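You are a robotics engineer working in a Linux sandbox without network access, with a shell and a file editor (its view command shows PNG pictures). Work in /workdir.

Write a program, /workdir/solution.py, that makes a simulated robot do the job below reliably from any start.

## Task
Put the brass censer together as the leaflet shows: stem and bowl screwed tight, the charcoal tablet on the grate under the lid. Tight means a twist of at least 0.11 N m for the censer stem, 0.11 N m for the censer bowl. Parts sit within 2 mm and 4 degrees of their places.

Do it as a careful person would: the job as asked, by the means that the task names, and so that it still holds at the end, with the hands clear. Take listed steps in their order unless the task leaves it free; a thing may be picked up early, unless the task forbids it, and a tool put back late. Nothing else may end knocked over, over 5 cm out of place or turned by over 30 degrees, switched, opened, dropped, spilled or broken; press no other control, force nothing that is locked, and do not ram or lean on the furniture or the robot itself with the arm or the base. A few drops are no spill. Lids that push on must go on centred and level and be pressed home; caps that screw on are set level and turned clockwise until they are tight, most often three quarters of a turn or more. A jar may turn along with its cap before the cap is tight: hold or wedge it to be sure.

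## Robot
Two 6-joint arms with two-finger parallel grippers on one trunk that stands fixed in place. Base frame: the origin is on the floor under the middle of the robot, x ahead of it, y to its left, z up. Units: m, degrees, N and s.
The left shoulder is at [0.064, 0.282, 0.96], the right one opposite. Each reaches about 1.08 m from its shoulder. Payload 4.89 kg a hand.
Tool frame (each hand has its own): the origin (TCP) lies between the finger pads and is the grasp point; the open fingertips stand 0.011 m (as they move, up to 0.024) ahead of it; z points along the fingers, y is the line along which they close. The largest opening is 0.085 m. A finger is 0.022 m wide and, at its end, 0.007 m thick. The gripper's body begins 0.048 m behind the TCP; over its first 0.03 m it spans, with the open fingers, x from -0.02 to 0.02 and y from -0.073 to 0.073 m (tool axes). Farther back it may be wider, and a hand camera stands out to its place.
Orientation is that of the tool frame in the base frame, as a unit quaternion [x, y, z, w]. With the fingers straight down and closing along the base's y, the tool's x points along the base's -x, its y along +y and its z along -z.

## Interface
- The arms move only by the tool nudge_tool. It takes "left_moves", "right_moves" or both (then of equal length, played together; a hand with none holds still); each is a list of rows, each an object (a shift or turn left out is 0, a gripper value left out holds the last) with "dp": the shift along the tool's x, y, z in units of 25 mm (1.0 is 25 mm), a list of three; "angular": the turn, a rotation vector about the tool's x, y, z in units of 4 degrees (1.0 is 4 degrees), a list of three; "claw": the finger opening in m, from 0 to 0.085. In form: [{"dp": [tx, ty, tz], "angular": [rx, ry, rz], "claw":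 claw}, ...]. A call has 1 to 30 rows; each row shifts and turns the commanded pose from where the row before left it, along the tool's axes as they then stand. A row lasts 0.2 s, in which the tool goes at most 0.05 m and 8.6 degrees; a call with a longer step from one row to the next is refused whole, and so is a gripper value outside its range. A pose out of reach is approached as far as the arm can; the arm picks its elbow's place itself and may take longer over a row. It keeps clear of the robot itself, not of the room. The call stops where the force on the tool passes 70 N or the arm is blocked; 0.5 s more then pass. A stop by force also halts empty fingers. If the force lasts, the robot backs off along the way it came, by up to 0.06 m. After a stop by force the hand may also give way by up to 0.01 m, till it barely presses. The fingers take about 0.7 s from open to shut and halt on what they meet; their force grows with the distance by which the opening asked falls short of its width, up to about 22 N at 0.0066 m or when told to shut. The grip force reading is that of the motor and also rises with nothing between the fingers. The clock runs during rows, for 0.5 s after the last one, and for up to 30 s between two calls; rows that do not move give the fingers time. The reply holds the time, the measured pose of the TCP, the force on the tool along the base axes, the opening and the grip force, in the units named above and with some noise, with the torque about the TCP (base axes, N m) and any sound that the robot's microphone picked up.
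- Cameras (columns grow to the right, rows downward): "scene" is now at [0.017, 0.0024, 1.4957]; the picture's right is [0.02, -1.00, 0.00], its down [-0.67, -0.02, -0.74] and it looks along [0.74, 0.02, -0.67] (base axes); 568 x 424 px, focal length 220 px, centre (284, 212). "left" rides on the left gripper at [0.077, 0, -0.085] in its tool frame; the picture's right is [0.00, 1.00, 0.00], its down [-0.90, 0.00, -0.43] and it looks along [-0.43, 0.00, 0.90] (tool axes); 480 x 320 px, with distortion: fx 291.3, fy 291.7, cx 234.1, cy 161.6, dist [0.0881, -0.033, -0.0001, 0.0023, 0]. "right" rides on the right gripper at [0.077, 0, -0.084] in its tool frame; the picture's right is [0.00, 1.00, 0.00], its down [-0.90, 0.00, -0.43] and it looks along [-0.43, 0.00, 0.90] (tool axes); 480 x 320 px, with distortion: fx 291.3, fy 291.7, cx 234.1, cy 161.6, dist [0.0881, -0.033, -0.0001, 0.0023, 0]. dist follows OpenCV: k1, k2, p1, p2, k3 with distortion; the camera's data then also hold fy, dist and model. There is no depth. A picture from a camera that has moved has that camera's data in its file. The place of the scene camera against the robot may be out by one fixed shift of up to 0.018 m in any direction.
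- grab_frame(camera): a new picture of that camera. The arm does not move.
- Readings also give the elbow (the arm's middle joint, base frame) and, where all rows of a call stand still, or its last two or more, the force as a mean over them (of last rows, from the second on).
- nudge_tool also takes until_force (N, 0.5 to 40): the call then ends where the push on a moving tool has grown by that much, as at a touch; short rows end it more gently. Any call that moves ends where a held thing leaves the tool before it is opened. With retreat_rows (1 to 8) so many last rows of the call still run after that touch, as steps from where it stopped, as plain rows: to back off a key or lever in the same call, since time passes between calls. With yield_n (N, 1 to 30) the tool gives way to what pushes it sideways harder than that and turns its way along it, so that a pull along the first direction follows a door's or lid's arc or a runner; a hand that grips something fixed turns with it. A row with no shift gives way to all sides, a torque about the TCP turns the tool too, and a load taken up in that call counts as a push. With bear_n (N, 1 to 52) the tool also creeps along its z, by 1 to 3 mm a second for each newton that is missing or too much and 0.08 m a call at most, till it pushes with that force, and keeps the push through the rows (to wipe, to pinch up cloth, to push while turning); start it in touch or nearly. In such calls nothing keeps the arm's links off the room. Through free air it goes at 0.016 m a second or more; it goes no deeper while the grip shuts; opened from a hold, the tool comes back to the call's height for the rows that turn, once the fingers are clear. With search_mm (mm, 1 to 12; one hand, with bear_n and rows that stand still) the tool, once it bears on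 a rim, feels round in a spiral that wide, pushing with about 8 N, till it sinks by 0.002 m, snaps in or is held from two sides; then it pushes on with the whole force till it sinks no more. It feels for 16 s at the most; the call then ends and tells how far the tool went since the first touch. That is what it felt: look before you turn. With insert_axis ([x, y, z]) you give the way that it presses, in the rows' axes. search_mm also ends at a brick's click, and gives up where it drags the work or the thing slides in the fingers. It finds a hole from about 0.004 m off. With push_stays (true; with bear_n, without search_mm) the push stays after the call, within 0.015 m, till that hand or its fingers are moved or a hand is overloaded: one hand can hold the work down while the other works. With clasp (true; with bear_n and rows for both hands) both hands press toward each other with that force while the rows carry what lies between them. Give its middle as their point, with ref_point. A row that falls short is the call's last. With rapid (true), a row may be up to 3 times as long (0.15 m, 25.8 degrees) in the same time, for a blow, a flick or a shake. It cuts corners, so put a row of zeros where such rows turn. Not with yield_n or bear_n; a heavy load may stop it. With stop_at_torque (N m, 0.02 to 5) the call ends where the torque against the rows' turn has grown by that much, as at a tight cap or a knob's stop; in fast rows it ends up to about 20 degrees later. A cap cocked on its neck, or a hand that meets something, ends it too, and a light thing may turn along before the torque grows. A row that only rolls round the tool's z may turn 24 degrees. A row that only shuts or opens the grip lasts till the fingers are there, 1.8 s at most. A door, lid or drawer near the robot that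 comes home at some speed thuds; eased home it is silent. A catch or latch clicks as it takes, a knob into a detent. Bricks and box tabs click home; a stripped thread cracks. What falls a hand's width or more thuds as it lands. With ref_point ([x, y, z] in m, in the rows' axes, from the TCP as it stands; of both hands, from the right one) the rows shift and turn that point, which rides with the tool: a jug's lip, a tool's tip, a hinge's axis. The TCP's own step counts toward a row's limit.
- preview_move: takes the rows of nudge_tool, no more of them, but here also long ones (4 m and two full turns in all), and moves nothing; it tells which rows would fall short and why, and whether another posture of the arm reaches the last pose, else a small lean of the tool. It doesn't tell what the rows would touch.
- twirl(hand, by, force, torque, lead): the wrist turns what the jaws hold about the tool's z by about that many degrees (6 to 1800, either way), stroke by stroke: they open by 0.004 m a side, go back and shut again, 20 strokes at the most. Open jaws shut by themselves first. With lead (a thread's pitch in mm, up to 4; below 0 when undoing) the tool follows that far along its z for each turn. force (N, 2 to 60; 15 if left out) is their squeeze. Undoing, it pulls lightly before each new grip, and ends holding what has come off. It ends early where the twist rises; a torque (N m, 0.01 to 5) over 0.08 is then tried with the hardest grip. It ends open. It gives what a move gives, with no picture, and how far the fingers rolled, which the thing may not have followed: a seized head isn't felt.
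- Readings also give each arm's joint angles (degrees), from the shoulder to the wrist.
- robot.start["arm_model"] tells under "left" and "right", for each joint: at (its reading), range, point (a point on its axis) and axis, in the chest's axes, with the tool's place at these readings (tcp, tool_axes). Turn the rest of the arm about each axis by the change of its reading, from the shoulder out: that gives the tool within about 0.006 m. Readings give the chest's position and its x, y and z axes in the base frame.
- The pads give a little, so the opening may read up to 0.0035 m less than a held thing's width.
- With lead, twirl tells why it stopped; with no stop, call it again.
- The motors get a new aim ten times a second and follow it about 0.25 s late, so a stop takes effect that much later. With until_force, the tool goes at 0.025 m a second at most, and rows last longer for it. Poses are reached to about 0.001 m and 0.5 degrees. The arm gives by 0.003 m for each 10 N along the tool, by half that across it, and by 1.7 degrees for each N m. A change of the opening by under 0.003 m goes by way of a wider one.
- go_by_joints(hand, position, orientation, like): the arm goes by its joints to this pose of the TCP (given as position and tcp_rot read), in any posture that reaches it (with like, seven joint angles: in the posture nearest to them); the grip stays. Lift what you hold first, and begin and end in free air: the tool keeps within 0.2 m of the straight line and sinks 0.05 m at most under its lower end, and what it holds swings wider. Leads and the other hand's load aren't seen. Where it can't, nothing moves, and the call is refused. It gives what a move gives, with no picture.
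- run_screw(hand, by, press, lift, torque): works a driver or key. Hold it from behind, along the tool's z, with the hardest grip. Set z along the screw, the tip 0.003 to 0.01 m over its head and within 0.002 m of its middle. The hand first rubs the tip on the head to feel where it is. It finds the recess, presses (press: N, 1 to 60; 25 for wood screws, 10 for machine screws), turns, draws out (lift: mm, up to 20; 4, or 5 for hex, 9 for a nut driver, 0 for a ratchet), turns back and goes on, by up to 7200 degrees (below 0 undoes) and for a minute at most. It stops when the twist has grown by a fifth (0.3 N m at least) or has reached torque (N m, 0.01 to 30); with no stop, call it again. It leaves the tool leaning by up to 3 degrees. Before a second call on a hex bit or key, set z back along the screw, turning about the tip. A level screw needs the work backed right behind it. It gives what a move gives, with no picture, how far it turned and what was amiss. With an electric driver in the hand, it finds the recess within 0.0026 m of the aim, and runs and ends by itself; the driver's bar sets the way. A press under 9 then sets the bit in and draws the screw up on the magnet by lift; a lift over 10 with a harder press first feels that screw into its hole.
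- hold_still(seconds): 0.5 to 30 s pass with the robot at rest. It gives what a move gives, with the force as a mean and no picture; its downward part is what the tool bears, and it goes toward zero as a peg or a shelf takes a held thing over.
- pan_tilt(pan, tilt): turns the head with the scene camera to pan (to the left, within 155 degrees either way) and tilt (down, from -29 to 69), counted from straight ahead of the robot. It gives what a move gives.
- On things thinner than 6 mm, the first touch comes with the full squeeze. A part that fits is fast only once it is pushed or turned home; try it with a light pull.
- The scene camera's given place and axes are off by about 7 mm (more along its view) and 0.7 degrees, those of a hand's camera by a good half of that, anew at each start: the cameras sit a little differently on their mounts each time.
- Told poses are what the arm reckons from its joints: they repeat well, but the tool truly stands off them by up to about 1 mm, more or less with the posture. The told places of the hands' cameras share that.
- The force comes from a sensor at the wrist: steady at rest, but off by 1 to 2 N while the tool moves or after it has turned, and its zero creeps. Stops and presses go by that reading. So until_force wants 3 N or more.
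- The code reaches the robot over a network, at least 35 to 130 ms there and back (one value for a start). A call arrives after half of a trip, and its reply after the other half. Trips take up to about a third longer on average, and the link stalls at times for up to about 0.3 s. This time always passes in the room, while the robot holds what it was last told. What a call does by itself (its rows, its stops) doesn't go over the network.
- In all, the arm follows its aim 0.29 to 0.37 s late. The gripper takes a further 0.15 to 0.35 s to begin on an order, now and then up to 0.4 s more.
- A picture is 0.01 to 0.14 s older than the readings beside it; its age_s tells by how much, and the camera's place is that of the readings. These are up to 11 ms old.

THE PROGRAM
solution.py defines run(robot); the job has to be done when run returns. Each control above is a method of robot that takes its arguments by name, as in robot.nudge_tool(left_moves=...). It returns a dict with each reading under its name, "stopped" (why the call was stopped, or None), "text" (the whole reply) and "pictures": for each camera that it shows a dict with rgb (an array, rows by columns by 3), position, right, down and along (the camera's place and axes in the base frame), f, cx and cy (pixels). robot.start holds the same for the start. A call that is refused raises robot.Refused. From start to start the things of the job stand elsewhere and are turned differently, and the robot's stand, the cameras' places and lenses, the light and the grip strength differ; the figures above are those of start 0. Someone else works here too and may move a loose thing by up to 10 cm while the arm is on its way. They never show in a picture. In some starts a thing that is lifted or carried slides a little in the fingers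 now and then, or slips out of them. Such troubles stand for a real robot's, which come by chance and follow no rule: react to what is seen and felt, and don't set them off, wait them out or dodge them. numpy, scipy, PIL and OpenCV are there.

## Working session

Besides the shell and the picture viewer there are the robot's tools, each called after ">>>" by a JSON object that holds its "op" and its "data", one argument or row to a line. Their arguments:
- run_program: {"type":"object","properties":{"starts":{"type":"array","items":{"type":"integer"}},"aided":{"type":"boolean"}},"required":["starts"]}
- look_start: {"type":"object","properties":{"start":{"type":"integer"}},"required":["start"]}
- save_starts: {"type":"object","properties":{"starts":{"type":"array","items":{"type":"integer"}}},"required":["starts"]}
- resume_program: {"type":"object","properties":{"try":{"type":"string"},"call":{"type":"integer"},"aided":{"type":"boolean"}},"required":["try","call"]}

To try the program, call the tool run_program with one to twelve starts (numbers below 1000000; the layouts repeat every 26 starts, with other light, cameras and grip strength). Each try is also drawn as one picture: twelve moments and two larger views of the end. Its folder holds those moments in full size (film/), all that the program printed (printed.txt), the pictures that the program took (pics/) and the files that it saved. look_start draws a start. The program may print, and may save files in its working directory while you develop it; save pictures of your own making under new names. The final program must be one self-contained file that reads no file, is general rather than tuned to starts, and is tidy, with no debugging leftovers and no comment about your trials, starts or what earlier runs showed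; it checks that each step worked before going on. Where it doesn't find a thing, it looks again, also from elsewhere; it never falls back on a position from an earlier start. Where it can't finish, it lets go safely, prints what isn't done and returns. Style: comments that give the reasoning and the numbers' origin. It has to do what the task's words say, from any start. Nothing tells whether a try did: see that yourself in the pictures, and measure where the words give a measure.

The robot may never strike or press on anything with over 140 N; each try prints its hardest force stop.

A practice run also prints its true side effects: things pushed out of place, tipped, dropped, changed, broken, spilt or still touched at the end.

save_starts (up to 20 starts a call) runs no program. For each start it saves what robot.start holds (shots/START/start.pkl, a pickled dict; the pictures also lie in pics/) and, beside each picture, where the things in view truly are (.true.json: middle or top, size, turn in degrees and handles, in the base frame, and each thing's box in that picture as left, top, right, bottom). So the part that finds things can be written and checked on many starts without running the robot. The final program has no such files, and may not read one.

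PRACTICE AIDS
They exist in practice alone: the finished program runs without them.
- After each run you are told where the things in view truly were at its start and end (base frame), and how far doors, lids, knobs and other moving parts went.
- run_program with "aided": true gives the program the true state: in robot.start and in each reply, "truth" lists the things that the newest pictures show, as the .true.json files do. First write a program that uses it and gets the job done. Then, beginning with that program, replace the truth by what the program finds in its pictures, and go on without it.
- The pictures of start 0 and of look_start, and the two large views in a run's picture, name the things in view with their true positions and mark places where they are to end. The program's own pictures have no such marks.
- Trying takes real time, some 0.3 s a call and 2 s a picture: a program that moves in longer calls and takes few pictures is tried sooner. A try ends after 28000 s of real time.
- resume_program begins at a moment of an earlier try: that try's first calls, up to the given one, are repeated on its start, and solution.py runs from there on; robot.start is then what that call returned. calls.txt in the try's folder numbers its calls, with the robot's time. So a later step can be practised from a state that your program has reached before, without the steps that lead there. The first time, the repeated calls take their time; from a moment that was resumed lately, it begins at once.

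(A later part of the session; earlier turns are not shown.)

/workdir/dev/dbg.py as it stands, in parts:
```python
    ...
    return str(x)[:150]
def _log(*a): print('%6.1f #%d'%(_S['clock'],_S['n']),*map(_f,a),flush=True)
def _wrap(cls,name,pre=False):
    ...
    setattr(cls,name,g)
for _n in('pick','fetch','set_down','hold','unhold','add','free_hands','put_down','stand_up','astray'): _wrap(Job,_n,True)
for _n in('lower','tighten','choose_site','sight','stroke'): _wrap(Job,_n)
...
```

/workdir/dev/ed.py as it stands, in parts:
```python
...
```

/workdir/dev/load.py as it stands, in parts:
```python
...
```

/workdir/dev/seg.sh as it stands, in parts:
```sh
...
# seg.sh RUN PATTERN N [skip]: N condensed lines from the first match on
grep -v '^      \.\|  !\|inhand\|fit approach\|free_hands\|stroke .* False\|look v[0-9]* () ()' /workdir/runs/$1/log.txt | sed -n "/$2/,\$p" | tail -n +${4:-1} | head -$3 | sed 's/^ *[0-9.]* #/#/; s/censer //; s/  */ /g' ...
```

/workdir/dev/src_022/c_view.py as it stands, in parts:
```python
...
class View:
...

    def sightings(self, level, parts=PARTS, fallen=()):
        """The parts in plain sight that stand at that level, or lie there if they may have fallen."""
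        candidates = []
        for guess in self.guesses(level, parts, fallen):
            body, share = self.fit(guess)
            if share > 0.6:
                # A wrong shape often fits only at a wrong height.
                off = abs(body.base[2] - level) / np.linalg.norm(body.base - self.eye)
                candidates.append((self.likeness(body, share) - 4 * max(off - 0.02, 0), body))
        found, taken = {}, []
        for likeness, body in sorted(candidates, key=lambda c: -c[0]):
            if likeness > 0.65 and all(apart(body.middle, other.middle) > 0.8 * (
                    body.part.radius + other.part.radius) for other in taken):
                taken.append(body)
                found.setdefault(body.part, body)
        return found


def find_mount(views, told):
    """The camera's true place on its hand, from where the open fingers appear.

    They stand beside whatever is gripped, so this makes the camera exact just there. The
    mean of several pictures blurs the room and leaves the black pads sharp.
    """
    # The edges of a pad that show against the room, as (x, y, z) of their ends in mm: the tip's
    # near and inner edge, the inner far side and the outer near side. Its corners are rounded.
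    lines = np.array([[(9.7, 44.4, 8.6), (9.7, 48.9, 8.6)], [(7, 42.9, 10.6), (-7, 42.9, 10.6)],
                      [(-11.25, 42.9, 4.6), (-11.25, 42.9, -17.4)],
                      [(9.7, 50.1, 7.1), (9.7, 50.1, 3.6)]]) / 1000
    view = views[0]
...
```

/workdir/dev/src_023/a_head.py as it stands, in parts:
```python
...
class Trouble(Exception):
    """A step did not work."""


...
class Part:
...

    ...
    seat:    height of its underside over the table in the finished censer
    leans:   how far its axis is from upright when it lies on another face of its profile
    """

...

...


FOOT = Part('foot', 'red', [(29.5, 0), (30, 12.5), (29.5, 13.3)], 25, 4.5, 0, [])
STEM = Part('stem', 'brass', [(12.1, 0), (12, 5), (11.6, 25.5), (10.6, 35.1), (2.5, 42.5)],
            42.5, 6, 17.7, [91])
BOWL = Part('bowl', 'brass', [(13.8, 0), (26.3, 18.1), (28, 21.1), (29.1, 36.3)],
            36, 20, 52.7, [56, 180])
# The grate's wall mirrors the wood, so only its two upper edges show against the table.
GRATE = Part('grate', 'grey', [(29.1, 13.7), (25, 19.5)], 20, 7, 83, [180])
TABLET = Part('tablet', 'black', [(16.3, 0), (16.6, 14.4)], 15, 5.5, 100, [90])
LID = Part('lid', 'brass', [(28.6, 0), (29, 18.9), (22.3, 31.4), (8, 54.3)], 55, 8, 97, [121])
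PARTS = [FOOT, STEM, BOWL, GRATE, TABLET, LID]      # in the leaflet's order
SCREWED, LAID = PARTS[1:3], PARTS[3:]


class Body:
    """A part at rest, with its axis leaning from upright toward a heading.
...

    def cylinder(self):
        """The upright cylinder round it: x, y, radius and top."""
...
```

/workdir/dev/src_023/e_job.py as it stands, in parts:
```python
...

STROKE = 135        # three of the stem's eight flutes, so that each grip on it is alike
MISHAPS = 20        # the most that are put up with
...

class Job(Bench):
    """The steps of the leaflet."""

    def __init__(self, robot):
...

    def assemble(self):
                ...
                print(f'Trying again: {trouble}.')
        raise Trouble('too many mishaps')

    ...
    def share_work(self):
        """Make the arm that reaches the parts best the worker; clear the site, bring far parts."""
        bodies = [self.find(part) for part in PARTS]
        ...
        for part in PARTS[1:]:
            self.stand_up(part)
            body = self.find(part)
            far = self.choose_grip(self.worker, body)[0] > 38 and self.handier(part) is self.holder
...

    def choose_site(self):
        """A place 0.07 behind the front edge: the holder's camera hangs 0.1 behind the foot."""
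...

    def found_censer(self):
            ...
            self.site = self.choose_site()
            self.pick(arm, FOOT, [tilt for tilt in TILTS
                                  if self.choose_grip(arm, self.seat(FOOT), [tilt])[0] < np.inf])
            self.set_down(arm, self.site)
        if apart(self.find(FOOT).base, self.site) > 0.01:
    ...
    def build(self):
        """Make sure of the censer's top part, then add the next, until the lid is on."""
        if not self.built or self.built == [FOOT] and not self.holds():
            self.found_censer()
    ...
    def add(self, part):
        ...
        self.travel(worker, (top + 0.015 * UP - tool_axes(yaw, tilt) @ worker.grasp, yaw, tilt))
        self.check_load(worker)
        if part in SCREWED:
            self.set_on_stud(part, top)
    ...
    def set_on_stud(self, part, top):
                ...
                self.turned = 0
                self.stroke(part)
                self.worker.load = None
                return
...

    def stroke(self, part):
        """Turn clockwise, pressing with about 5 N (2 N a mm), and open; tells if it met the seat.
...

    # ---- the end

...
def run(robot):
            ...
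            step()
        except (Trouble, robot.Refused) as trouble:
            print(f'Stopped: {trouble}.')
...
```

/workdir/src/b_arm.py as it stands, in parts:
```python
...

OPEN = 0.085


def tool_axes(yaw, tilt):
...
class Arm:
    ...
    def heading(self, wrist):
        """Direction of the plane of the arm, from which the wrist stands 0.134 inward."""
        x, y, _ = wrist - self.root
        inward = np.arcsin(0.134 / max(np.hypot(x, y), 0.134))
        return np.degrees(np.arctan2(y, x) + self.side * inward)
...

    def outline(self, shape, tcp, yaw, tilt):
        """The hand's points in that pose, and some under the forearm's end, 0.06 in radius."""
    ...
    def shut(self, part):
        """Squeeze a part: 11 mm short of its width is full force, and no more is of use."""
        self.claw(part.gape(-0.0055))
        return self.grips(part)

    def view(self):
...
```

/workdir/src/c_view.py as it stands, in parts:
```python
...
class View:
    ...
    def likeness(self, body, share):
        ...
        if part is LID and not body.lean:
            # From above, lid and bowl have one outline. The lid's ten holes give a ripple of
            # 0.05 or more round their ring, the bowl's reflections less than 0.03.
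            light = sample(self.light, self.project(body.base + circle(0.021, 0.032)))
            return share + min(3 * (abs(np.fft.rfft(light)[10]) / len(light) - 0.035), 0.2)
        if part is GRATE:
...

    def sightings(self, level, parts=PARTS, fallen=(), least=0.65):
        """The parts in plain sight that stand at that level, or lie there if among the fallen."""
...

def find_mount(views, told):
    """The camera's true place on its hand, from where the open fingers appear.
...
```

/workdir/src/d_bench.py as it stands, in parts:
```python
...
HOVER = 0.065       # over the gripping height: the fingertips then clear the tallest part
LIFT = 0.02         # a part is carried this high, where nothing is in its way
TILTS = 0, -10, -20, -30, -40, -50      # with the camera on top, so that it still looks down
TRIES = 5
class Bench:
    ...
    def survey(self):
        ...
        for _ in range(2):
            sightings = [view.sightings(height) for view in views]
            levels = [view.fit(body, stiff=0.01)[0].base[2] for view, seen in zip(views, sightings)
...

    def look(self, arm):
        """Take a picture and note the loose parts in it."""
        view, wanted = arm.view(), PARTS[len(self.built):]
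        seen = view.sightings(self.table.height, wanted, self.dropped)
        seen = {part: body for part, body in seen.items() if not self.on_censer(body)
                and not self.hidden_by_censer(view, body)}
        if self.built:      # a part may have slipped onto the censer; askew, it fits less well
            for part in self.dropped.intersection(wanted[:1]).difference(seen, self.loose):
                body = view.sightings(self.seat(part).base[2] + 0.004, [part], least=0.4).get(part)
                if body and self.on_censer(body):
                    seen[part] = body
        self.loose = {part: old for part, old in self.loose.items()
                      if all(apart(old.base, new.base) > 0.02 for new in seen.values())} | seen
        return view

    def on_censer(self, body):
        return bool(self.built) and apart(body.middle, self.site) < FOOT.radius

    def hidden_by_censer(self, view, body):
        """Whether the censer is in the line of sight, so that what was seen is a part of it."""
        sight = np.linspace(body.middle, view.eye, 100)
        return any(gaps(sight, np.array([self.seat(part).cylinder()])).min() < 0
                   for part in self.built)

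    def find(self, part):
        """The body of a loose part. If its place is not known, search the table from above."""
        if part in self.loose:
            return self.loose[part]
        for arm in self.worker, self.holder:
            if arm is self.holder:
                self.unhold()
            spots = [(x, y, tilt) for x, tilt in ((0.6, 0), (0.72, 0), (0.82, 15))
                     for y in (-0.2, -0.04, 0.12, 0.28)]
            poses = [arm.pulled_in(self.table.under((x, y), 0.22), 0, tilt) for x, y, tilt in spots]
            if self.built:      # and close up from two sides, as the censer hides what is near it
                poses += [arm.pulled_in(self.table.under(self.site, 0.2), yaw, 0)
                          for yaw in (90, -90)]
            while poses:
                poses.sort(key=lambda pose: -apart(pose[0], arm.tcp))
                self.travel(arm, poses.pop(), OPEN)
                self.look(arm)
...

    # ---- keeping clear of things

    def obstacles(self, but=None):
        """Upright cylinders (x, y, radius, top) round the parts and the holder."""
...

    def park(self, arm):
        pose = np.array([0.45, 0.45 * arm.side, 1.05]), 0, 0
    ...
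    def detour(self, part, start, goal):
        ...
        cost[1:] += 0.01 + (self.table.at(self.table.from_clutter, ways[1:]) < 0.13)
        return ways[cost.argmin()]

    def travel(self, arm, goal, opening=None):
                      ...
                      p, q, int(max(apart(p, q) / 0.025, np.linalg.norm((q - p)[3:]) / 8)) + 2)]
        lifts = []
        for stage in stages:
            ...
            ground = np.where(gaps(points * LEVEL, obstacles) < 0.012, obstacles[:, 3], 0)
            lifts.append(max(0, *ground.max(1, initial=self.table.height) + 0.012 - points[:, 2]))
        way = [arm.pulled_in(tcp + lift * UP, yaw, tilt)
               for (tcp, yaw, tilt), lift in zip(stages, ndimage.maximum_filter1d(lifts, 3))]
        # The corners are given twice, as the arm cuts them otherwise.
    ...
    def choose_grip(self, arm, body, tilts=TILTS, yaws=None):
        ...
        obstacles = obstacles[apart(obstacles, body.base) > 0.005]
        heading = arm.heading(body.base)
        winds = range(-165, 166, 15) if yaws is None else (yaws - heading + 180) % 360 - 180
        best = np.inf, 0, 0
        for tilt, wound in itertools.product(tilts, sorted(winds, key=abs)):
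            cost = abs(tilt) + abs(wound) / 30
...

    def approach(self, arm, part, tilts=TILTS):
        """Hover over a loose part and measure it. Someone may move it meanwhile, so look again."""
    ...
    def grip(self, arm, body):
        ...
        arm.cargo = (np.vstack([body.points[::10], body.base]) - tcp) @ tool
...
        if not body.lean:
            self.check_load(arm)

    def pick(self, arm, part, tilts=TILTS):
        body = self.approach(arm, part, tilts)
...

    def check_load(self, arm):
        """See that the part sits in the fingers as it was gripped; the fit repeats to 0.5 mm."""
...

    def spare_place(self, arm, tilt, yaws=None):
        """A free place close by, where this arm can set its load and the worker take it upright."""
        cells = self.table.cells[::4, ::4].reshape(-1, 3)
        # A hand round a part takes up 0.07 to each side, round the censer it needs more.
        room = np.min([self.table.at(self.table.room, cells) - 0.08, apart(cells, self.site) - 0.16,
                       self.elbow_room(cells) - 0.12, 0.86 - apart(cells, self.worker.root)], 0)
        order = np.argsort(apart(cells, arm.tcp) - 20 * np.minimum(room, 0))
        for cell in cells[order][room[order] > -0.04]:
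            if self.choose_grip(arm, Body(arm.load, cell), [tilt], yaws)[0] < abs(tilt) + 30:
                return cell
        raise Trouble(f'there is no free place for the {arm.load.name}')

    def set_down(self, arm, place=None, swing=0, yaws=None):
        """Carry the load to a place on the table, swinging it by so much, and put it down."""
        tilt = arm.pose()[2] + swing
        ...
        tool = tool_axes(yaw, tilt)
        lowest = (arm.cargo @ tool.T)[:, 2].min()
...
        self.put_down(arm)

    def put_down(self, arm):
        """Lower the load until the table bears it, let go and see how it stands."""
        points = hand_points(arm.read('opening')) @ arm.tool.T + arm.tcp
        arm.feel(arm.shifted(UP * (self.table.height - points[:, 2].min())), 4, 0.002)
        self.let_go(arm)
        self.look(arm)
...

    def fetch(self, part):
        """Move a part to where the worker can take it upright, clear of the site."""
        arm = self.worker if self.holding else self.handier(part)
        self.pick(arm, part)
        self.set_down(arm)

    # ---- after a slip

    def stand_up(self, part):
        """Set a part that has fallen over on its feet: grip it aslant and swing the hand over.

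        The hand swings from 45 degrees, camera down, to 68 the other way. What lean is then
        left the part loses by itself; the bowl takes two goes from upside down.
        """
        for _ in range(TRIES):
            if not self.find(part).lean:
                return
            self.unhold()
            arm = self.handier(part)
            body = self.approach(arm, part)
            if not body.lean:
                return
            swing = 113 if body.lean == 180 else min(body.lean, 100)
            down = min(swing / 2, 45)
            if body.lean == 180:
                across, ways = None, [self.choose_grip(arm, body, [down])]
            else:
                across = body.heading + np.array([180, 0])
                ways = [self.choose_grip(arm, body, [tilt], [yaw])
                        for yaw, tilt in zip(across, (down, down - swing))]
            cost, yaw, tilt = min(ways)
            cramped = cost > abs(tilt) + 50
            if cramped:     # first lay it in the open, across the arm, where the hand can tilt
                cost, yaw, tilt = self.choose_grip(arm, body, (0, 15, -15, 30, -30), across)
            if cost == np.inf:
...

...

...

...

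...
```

```bash
cd /workdir/dev; cat > v15.py <<'E'
from rv import *
E={}
for r in sorted(glob.glob('/workdir/runs/02[123]_start*')):
    D=views(os.path.basename(r))
    for i,x in enumerate(D[:45]):
        x['mount']=next(y['mount'] for y in D[6:]+[x] if y['hand']==x['hand']); v=None
        for p in(LID,BOWL):
            t=x['truth'].get(TN[p])
            if not t or t['tilt']>3 or t['centre'][2]>.77: continue
            b=tb(x,p); tcp,R=x['tcp']; q=(b.middle-tcp)@R+[0,0,.085]
            if abs(q[1])>.7*q[2] or not -1.1*q[2]<q[0]-.077<0: continue
            v=v or mk(x)
            if sample(v.clear,v.project(b.points)).mean()<.95: continue
            f,sh=v.fit(Body(LID,b.base))
            if sh<.5: continue
            l=sample(v.light,v.project(f.base+circle(.021,.032))); d=np.linalg.norm(b.base-v.eye)
            E.setdefault((p.name,int(d*10)),[]).append(abs(np.fft.rfft(l)[10])/180)
for k in sorted(E): print(k,len(E[k]),np.percentile(E[k],[0,10,50,90,100])*100)
E
python v15.py
```

```text
('bowl', 1) 1 [1.37 1.37 1.37 1.37 1.37]
('bowl', 3) 3 [2.93 2.97 3.13 3.64 3.77]
('bowl', 4) 50 [0.24 0.49 1.63 3.61 4.42]
('bowl', 5) 12 [0.32 0.94 1.61 3.39 3.86]
('lid', 1) 49 [17.07 17.49 19.71 32.58 40.98]
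('lid', 2) 14 [ 4.75 17.87 28.34 35.   40.92]
('lid', 3) 44 [ 6.76 11.13 13.19 21.92 27.55]
('lid', 4) 42 [ 6.41  7.59 13.64 17.54 23.23]
('lid', 5) 21 [ 6.94  6.95  8.17  9.08 11.82]
```

```bash
cd /workdir/dev; cat > /tmp/e.py <<'E'
import sys; sys.path.insert(0,'/workdir/dev')
from ed import *
# ---- parts
sub(H,'''    """A step did not work."""
''','''    """A step did not work, but may at another try."""


class Defeat(Exception):
    """The job cannot be finished."""
''')
sub(H,"    leans:   how far its axis is from upright when it lies on another face of its profile\n",
"    leans:   how far its axis is from upright when it lies on another face of its profile,\n             each with the swing after which it falls back on its feet\n")
between(H,"FOOT = Part(","PARTS = [",'''FOOT = Part('foot', 'red', [(29.5, 0), (30, 12.5), (29.5, 13.3)],
            height=25, low=4.5, seat=0, leans={})
STEM = Part('stem', 'brass', [(12.1, 0), (12, 5), (11.6, 25.5), (10.6, 35.1), (2.5, 42.5)],
            height=42.5, low=6, seat=17.7, leans={91: 82})
BOWL = Part('bowl', 'brass', [(13.8, 0), (26.3, 18.1), (28, 21.1), (29.1, 36.3)],
            height=36, low=20, seat=52.7, leans={56: 50, 180: 96})
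# The grate's wall mirrors the wood, so only its two upper edges show against the table.
GRATE = Part('grate', 'grey', [(29.25, 13.7), (25.1, 19.4)],
             height=20, low=7, seat=83, leans={180: 110})
TABLET = Part('tablet', 'black', [(16.3, 0), (16.6, 14.4)],
              height=15, low=5.5, seat=100, leans={90: 70})
LID = Part('lid', 'brass', [(28.6, 0), (29, 18.9), (22.3, 31.4), (8, 54.3)],
           height=55, low=8, seat=97, leans={121: 90})
''')
# ---- arm
sub(A,"max(np.hypot(x, y), 0.134))","np.maximum(np.hypot(x, y), 0.134))")
sub(A,"        x, y, _ = wrist - self.root\n","        x, y, _ = (wrist - self.root).T\n")
sub(A,"    def outline(self, shape,",'''    def elbow(self, tcp, yaw, tilt):
        """The inner side of the elbow; the upper arm is 0.425 long, the forearm 0.392."""
        end, _, outward = self.posture(tcp, yaw, tilt)
        shoulder = self.root - 0.134 * outward
        span, way = np.linalg.norm(end - shoulder), unit(end - shoulder)
        along = (span ** 2 + 0.425 ** 2 - 0.392 ** 2) / (2 * span)
        above = np.sqrt(max(0.425 ** 2 - along ** 2, 0))
        return shoulder + along * way + above * np.cross(way, self.side * outward)

    def outline(self, shape,''')
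sub(A,'''        """Squeeze a part: 11 mm short of its width is full force, and no more is of use."""
        self.claw(part.gape(-0.0055))
        return self.grips(part)
''','''        self.claw(part.gape(-SQUEEZE))
        return self.grips(part)

    def loaded(self):
        """Whether the load is still between the fingers, if only by a narrower part of it."""
        return self.read('opening') > self.load.gape(0.001 - SQUEEZE)
''')
sub(A,"OPEN = 0.085\n","OPEN = 0.085\nSQUEEZE = 0.0055    # a side: 3.3 mm give the full force, and the pads yield by up to 1.8\n")
# ---- view
sub(V,'''            # From above, lid and bowl have one outline. The lid's ten holes give a ripple of
            # 0.05 or more round their ring, the bowl's reflections less than 0.03.
''','''            # From above, lid and bowl have one outline. The lid's ten holes give a ripple of
            # 0.06 or more round their ring, the bowl's reflections 0.04 at most.
''')
sub(V,"return share + min(3 * (abs(np.fft.rfft(light)[10]) / len(light) - 0.035), 0.2)","return share + min(6 * (abs(np.fft.rfft(light)[10]) / len(light) - 0.05), 0.2)")
between(V,"    def sightings(","def find_mount",'''    def sightings(self, level, parts=PARTS, fallen=()):
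        """(likeness, body) for what seems to stand at that level, or lie there if it has fallen."""
        found = []
        for guess in self.guesses(level, parts, fallen):
            body, share = self.fit(guess, stiff=10 if guess.lean % 180 else 1)
            distance = np.linalg.norm(body.base - self.eye)
            # A fallen part may rest askew on another, which spoils its fit from close by.
            least = 0.4 if body.part in fallen and distance < 0.26 else 0.65
            if share > least - 0.05:
                # A wrong shape often fits only at a wrong height.
                off = max(abs(body.base[2] - level) / distance - 0.02, 0)
                likeness = self.likeness(body, share) - 4 * off
                if likeness > least:
                    found.append((likeness, body))
        return found


def likeliest(sightings):
    """One body for each part, the likeliest first, such that no two take up the same room."""
    found, taken = {}, []
    for _, body in sorted(sightings, key=lambda sighting: -sighting[0]):
        if all(apart(body.middle, other.middle) > 0.7 * (body.part.radius + other.part.radius)
               for other in taken):
            taken.append(body)
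            found.setdefault(body.part, body)
    return found


''')
# ---- bench
sub(B,"sightings = [view.sightings(height) for view in views]","sightings = [likeliest(view.sightings(height)) for view in views]")
sub(B,"LIFT = 0.02         # a part is carried this high, where nothing is in its way\n","")
between(B,"    def look(self, arm):","    # ---- keeping clear",'''    def look(self, arm):
        """Take a picture and note the loose parts in it."""
        view, wanted = arm.view(), PARTS[len(self.built):]
        found = view.sightings(self.table.height, wanted, self.dropped)
        found = [(likeness, body) for likeness, body in found if self.credible(view, body)]
        for part in self.dropped.intersection(wanted[:1]) - {FOOT}:
            # It may have slipped onto the censer or the holder's fingers, and stayed there.
            aloft = view.sightings(self.seat(part).base[2] + 0.003, [part], [part])
            found += [(likeness, body) for likeness, body in aloft
                      if apart(body.base, self.site) < 1.5 * part.radius]
        seen = likeliest(found)
        self.loose = {part: old for part, old in self.loose.items()
                      if all(apart(old.base, new.base) > 0.02 for new in seen.values())} | seen
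        return view

    def credible(self, view, body):
        """Whether a body on the table was not just made up from a piece of something else.

        A fallen part has so many shapes that even the holder or a table leg may pass for it.
        """
        fallen = body.part in self.dropped
        things = [self.seat(part).cylinder() for part in self.built] + self.fence() * fallen
        sight = np.linspace(body.middle, view.eye, 100)
        return (gaps(sight, np.reshape(things, (-1, 4))).min(initial=1) > 0
                and (not fallen or self.table.at(self.table.free, body.base)))

    def aloft(self, body):
        return body.base[2] > self.table.height + 0.012

    def find(self, part):
        """The body of a loose part. If its place is not known, search for it from above."""
        if part in self.loose:
            return self.loose[part]
        if self.holding and self.search(self.worker, part, whole=False):
            return self.loose[part]
        self.unhold()
        for _ in range(2):
            if self.search(self.worker, part) or self.search(self.holder, part):
                return self.loose[part]
            self.dropped.add(part)
        raise Defeat(f'the {part.name} is nowhere to be seen')

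    def search(self, arm, part, whole=True):
        """Look round the censer, which hides what is near it, and then over the whole table."""
        near = [(self.seat(part).base + 0.11 * UP, yaw, 0) for yaw in (-90, 0, 90) if self.built]
        far = [(self.table.under((x, y), 0.22), 0, tilt) for y in (-0.2, -0.04, 0.12, 0.28)
               for x, tilt in ((0.6, 0), (0.72, 0), (0.82, 15)) if whole]
        for poses in near, far:
            while poses:
                poses.sort(key=lambda pose: -apart(pose[0], arm.tcp))
                self.travel(arm, arm.pulled_in(*poses.pop()), OPEN)
                self.look(arm)
                if part in self.loose:
                    return True
        return False

''')
between(B,"    def obstacles(self","    def park(",'''    def fence(self):
        """Upright cylinders (x, y, radius, top) round the holder's fingers, body and wrist."""
        pieces = [(0.01, 0.05, 0.04), (0.06, 0.07, 0.07), (0.12, 0.05, 0.115), (0.18, 0.05, 0.13),
                  (0.25, 0.07, 0.19)] if self.holding else []
        return [(*(self.holder.tcp - back * self.holder.tool[:, 2])[:2], radius,
                 self.table.height + top) for back, radius, top in pieces]

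    def obstacles(self, but=None):
        bodies = [body for part, body in self.loose.items() if part is not but]
        bodies += [self.seat(part) for part in self.built]
        return np.reshape([body.cylinder() for body in bodies] + self.fence(), (-1, 4))

''')
sub(B,"        return ways[cost.argmin()]\n","        if self.holding:        # swung further in, the worker's elbow may meet the holder's\n            cost[1:] += -self.worker.side * self.worker.heading(ways[1:]) > 25\n        return ways[cost.argmin()]\n")
sub(B,"        arm.move(arm.pulled_in(*arm.shifted(UP * LIFT)), step=0.01)\n        if not body.lean:\n            self.check_load(arm)\n",
"        arm.move(arm.pulled_in(*arm.shifted(UP * lift(part))), step=0.01)\n        if not body.lean:\n            self.check_load(arm)\n            self.dropped.discard(part)\n")
sub(B,"""        lowest = (arm.cargo @ tool.T)[:, 2].min()
        self.travel(arm, (place - tool @ arm.grasp * LEVEL + (LIFT - lowest) * UP, yaw, tilt))
""","""        up = lift(arm.load) - (arm.cargo @ tool.T)[:, 2].min()
        self.travel(arm, (place - tool @ arm.grasp * LEVEL + up * UP, yaw, tilt))
""")
sub(B,"for (tcp, yaw, tilt), lift in zip(stages, ndimage.maximum_filter1d(lifts, 3))]","for (tcp, yaw, tilt), rise in zip(stages, ndimage.maximum_filter1d(rises, 3))]")
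sub(B,"tcp + lift * UP","tcp + rise * UP"); sub(B,"lifts.append","rises.append"); sub(B,"lifts = []","rises = []")
sub(B,"def grip_pose(",'''def lift(part):
    """How high a part is carried: low, but so that it falls clear of the fingers if it slips."""
    return part.height - part.low + 0.005


def grip_pose(''')
sub(B,'''        points = hand_points(arm.read('opening')) @ arm.tool.T + arm.tcp
        arm.feel(arm.shifted(UP * (self.table.height - points[:, 2].min())), 4, 0.002)
''','''        lowest = arm.outline(hand_points(arm.read('opening')), *arm.pose())[:, 2].min()
        arm.feel(arm.shifted(UP * (self.table.height - lowest)), 4, 0.002)
''')
sub(B,"    def approach(self,",'''    def handy(self, body):
        """Whether the worker can take the body from there while the holder is at the site."""
        # Screwing needs an upright hand, and the elbows meet when 0.177 apart.
        cost, yaw, tilt = self.choose_grip(self.worker, body, tilts_for(body.part))
        elbows = (self.worker.elbow(*hover_pose(grip_pose(body, yaw, tilt)))
                  - self.holder.elbow(*self.hold_pose(self.site)))
        return (cost < abs(tilt) + 50 and np.linalg.norm(elbows) > 0.19
                and apart(body.base, self.site) > (0.04 if self.holding else 0.12))

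    def approach(self,''')
sub(B,"def lift(part):","def tilts_for(part):\n    \"\"\"Screwing needs an upright hand.\"\"\"\n    return [0] if part in SCREWED else TILTS[:5]\n\n\ndef lift(part):")
sub(B,"        # Screwing needs an upright hand, and the elbows meet when 0.177 apart.\n","")
sub(B,"and np.linalg.norm(elbows) > 0.19\n","and np.linalg.norm(elbows) > 0.19     # they meet at 0.177\n")
between(B,"    def spare_place(","    def set_down(",'''    def spare_place(self, arm, tilt, yaws=None):
        """A free place close by, where this arm can set its load and the worker take it."""
        cells = self.table.cells[::4, ::4].reshape(-1, 3)
        # A hand round a part takes up 0.07 to each side, round the censer it needs more.
        room = np.min([self.table.at(self.table.room, cells) - 0.08, self.elbow_room(cells) - 0.11,
                       apart(cells, self.site) - 0.15, 0.87 - apart(cells, self.worker.root)], 0)
        order = np.argsort(apart(cells, arm.tcp) - 10 * np.minimum(room, 0))
        for cell in cells[order][room[order] > -0.04]:
            body = Body(arm.load, self.table.under(cell))
            if self.choose_grip(arm, body, [tilt], yaws)[0] < abs(tilt) + 30 and self.handy(body):
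                return cell
        raise Trouble(f'there is no free place for the {arm.load.name}')

''')
between(B,"    def fetch(self, part):","    # ---- after a slip",'''    def fetch(self, part):
        """Move a part to a spare place."""
        arm = self.worker if self.holding else self.handier(part)
        self.grip(arm, self.approach(arm, part))
        self.set_down(arm)

    def lay_ready(self, part):
        """See that a part stands on the table, where it is handy."""
        if self.aloft(self.find(part)):
            self.fetch(part)
        for _ in range(TRIES):
            body = self.find(part)
            if not body.lean and self.handy(body):
                return
            self.unhold()       # the holder may be in the way, or reach it better
            if body.lean:
                self.stand_up(part)
            else:
                self.fetch(part)
        raise Trouble(f'the {part.name} is not yet at hand')

''')
between(B,"    def stand_up(self, part):","    def free_hands(",'''    def stand_up(self, part):
        """One move toward setting a fallen part on its feet: grip it aslant, swing the hand over.

        With the camera below, the hand can tilt by 45 degrees before that meets the table.
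        """
        arm = self.handier(part)
        body = self.approach(arm, part)
        if not body.lean:
            return
        swing = part.leans[body.lean]
        tilts = min(swing / 2, 45) - np.array([0, swing])
        sides = [None, None] if body.lean == 180 else body.across()[:, None]
        cost, yaw, tilt = min(self.choose_grip(arm, body, [tilt], yaws)
                              for tilt, yaws in zip(tilts, sides))
        cramped = cost > abs(tilt) + 50
        if cramped:
            cost, yaw, tilt = self.choose_grip(arm, body, (0, 15, -15, 30, -30))
        others = [other for other in self.loose.values() if other.part is not part]
        neighbour = min(others, key=lambda other: apart(other.base, body.base), default=None)
        if cost > abs(tilt) + 60 and neighbour and apart(neighbour.base, body.base) < 0.1:
            self.fetch(neighbour.part)
            return
        if cost == np.inf:
            raise Trouble(f'the {part.name} lies out of reach')
        self.travel(arm, hover_pose(grip_pose(body, yaw, tilt)), part.gape())
        self.grip(arm, body)
        if cramped:     # lay it in the open with its top toward the arm, where the hand can tilt
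            yaw += arm.heading(arm.tcp) + 180 - body.heading
            self.set_down(arm, yaws=yaw + np.array([-30, 30]))
        else:
            self.set_down(arm, swing=-swing * np.sign(tilt))

''')
sub(H,"    def cylinder(self):",'''    def across(self):
        """The two yaws at which the fingers close across it as it lies."""
        return self.heading + np.array([180, 0])

    def cylinder(self):''')
sub(B,"        heading = arm.heading(body.base)\n","        heading = arm.heading(body.base)\n        if yaws is None and body.lean % 180:\n            yaws = body.across()\n")
sub(B,"            if part and arm.grips(part):\n","            if part and arm.loaded():\n")
sub(B,'''        if holder.feel(self.hold_pose(self.site, 0.06, 0.004), 8, 0.005):
            raise Trouble('the holder met something on its way')
        self.site = self.sight([0])
        if holder.feel(''','''        met = holder.feel(self.hold_pose(self.site, 0.06, 0.004), 8, 0.005)
        self.site = self.sight([0])
        if met or holder.feel(''')
# ---- job
sub(J,"raise Trouble('too many mishaps')","raise Defeat('too many mishaps')")
sub(J,"except (Trouble, robot.Refused)","except (Trouble, Defeat, robot.Refused)")
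between(J,"            self.stand_up(part)\n            body","    def choose_site","            self.lay_ready(part)\n\n")
sub(J,'"""Make the arm that reaches the parts best the worker; clear the site, bring far parts."""','"""Make the arm that reaches the parts best the worker, and lay them ready for it."""')
between(J,"        if not self.built or self.built == [FOOT]","        self.check_load(worker)\n",'''        if not self.built:
            self.found_censer()
        while True:
            top, wanted = self.built[-1], PARTS[len(self.built):]
            if wanted and wanted[0] in self.dropped:    # it may hide the top part, or have hit it
                self.lay_ready(wanted[0])
            if top in LAID:
                self.check_seat(top)
            elif top in SCREWED and top not in self.tight:
                self.screw_tight(top)
            if not wanted:
                return
            self.add(wanted[0])

    def add(self, part):
        """Take the next part to the censer and set it on."""
        worker = self.worker
        if not self.holder.grips(FOOT):
            self.unhold()
        self.lay_ready(part)
        if not self.holding:
            self.hold()
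        self.pick(worker, part, tilts_for(part))
        if not self.holding:
            raise Trouble(f'the holder let go during the search for the {part.name}')
        seat, tilt = self.seat(part), worker.pose()[2]
        _, yaw, _ = (self.stroke_pose(part) if part in SCREWED
                     else self.choose_grip(worker, seat, [tilt]))
        top = self.seat(self.built[-1]).base + self.built[-1].height * UP
        above = top + 0.012 * UP - tool_axes(yaw, tilt) @ worker.grasp
        # It comes in from behind: should it slip, it falls away from the holder and the edge.
        self.travel(worker, worker.pulled_in(above + [part.radius + 0.045, 0, 0], yaw, tilt))
        self.check_load(worker)
        worker.move((above, yaw, tilt), step=0.02)
''')
sub(J,"""        self.pick(worker, part, tilts_for(part))
        if not self.holding:
            raise Trouble(f'the holder let go during the search for the {part.name}')
""","""        body = self.approach(worker, part, tilts_for(part))
        if body.lean or not self.holding:
            raise Trouble(f'the {part.name} is no longer at hand')
        self.grip(worker, body)
""")
sub(J,'''            self.pick(arm, FOOT, [tilt for tilt in TILTS
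                                  if self.choose_grip(arm, self.seat(FOOT), [tilt])[0] < np.inf])
''','''            tilts = [tilt for tilt in TILTS
                     if self.choose_grip(arm, self.seat(FOOT), [tilt])[0] < np.inf]
            self.grip(arm, self.approach(arm, FOOT, tilts))
''')
between(B,"    def pick(self,","    def check_load(","")
sub(B,"    def holds(self):\n        return self.holding and self.holder.grips(FOOT)\n\n","")
sub(J,"                self.stroke(part)\n","                self.stroke(part, STROKE)\n")
between(J,"    def stroke(self, part):","    # ---- the end",'''    def stroke(self, part, angle):
        """Turn clockwise, pressing with about 5 N (2 N a mm), and open; returns the twist.

        The sensor's zero drifts by up to 0.3 N m as the wrist rolls. So the twist is what goes
        when the fingers open, and the stop by torque is only a safeguard.
        """
        worker = self.worker
        tcp, yaw, _ = worker.shifted(-0.0022 * UP)
        swing, limit = (15, 0.45) if angle > 20 else (1.5, 0.3)
        rows = worker.rows([(tcp, yaw, 0), (tcp, yaw - angle, 0)], swing=swing)
        stopped = worker.send(rows + [{}], stop_at_torque=limit)
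        wound = worker.read('wrist_torque')[2]
        self.turned += yaw - worker.pose()[1]
        worker.send([{'claw': part.gape(0.0055)}, {}])
        if stopped and 'torque' not in stopped:
            raise Trouble(f'turning the {part.name} was {stopped}')
        return limit if stopped else wound - worker.read('wrist_torque')[2]

    def screw_tight(self, part):
        """Turn the part down its stud, stroke by stroke.

        The thread is four turns long. Over its last 45 degrees the twist rises to 0.2 N m and
        then it ends hard, so the last strokes are short and slow.
        """
        worker, (tcp, first, _) = self.worker, self.stroke_pose(part)
        twist = 0
        while twist < TWIST:
            if self.turned > 5 * 360:
                raise self.astray('does not take its thread')
            angle = np.clip(4 * 360 - 60 - self.turned, 20 if twist < 0.05 else 8, STROKE)
            yaw = worker.pose()[1]
            back = FLUTE * ((first + 1 - yaw) // FLUTE)
            worker.move((tcp, yaw, 0), (tcp, yaw + back, 0), step=0.01, swing=20)
            worker.home_in(tcp, 0.001)
            if not worker.shut(part):
                raise self.astray('came off its stud')
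            twist = self.stroke(part, angle)
        if self.turned < 3 * 360:
            raise Defeat(f'the {part.name} binds before it is down')
        self.tight.append(part)
        self.site = self.sight()

''')
between(J,"STROKE = 135","\n\nclass Job",'''FLUTE = 45          # the stem has eight; the hand goes back by whole ones, to grip it alike
STROKE = 3 * FLUTE
TWIST = 0.165       # N m: well over the 0.11 asked, as the sensor is good to about 0.02
MISHAPS = 20        # the most that are put up with
''')
sub(D,"('pick','fetch',","('grip','fetch',")
sub(D,"def _log(*a)","def _log(*a)")
E
python /tmp/e.py; sed -i "s/stroke .\* False/stroke [a-z]* 135 -> -\\\\?0\\\\(.0[0-4]\\\\)\\\\?\$/" seg.sh lg.sh; cat lg.sh; python names.py; sed -n '/def add/,/def lower/p' ../src/e_job.py
```

```text
#!/bin/sh
grep -v '^      \.\|truth\|inhand\|  !\|stroke [a-z]* 135 -> -\?0\(.0[0-4]\)\?$' /workdir/runs/$1/log.txt | cut -c1-${2:-130}
undefined set()
attr? set()
unused ['run']
long []
    def add(self, part):
        """Take the next part to the censer and set it on."""
        worker = self.worker
        if not self.holder.grips(FOOT):
            self.unhold()
        self.lay_ready(part)
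        if not self.holding:
            self.hold()
        body = self.approach(worker, part, tilts_for(part))
        if body.lean or not self.holding:
            raise Trouble(f'the {part.name} is no longer at hand')
        self.grip(worker, body)
        seat, tilt = self.seat(part), worker.pose()[2]
        _, yaw, _ = (self.stroke_pose(part) if part in SCREWED
                     else self.choose_grip(worker, seat, [tilt]))
        top = self.seat(self.built[-1]).base + self.built[-1].height * UP
        above = top + 0.012 * UP - tool_axes(yaw, tilt) @ worker.grasp
        # It comes in from behind: should it slip, it falls away from the holder and the edge.
        self.travel(worker, worker.pulled_in(above + [part.radius + 0.045, 0, 0], yaw, tilt))
        self.check_load(worker)
        worker.move((above, yaw, tilt), step=0.02)
        self.check_load(worker)
        if part in SCREWED:
            self.set_on_stud(part, top)
        # Caught on a rim, a part would stand 3 mm (tablet) or 6 mm too high.
        elif self.lower(top, top[2] - seat.base[2]) < 0.0022:
            self.let_go(worker)
        else:
            raise Trouble(f'the {part.name} does not go down to its seat')
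        self.built.append(part)

    def lower(self, target, depth):
```

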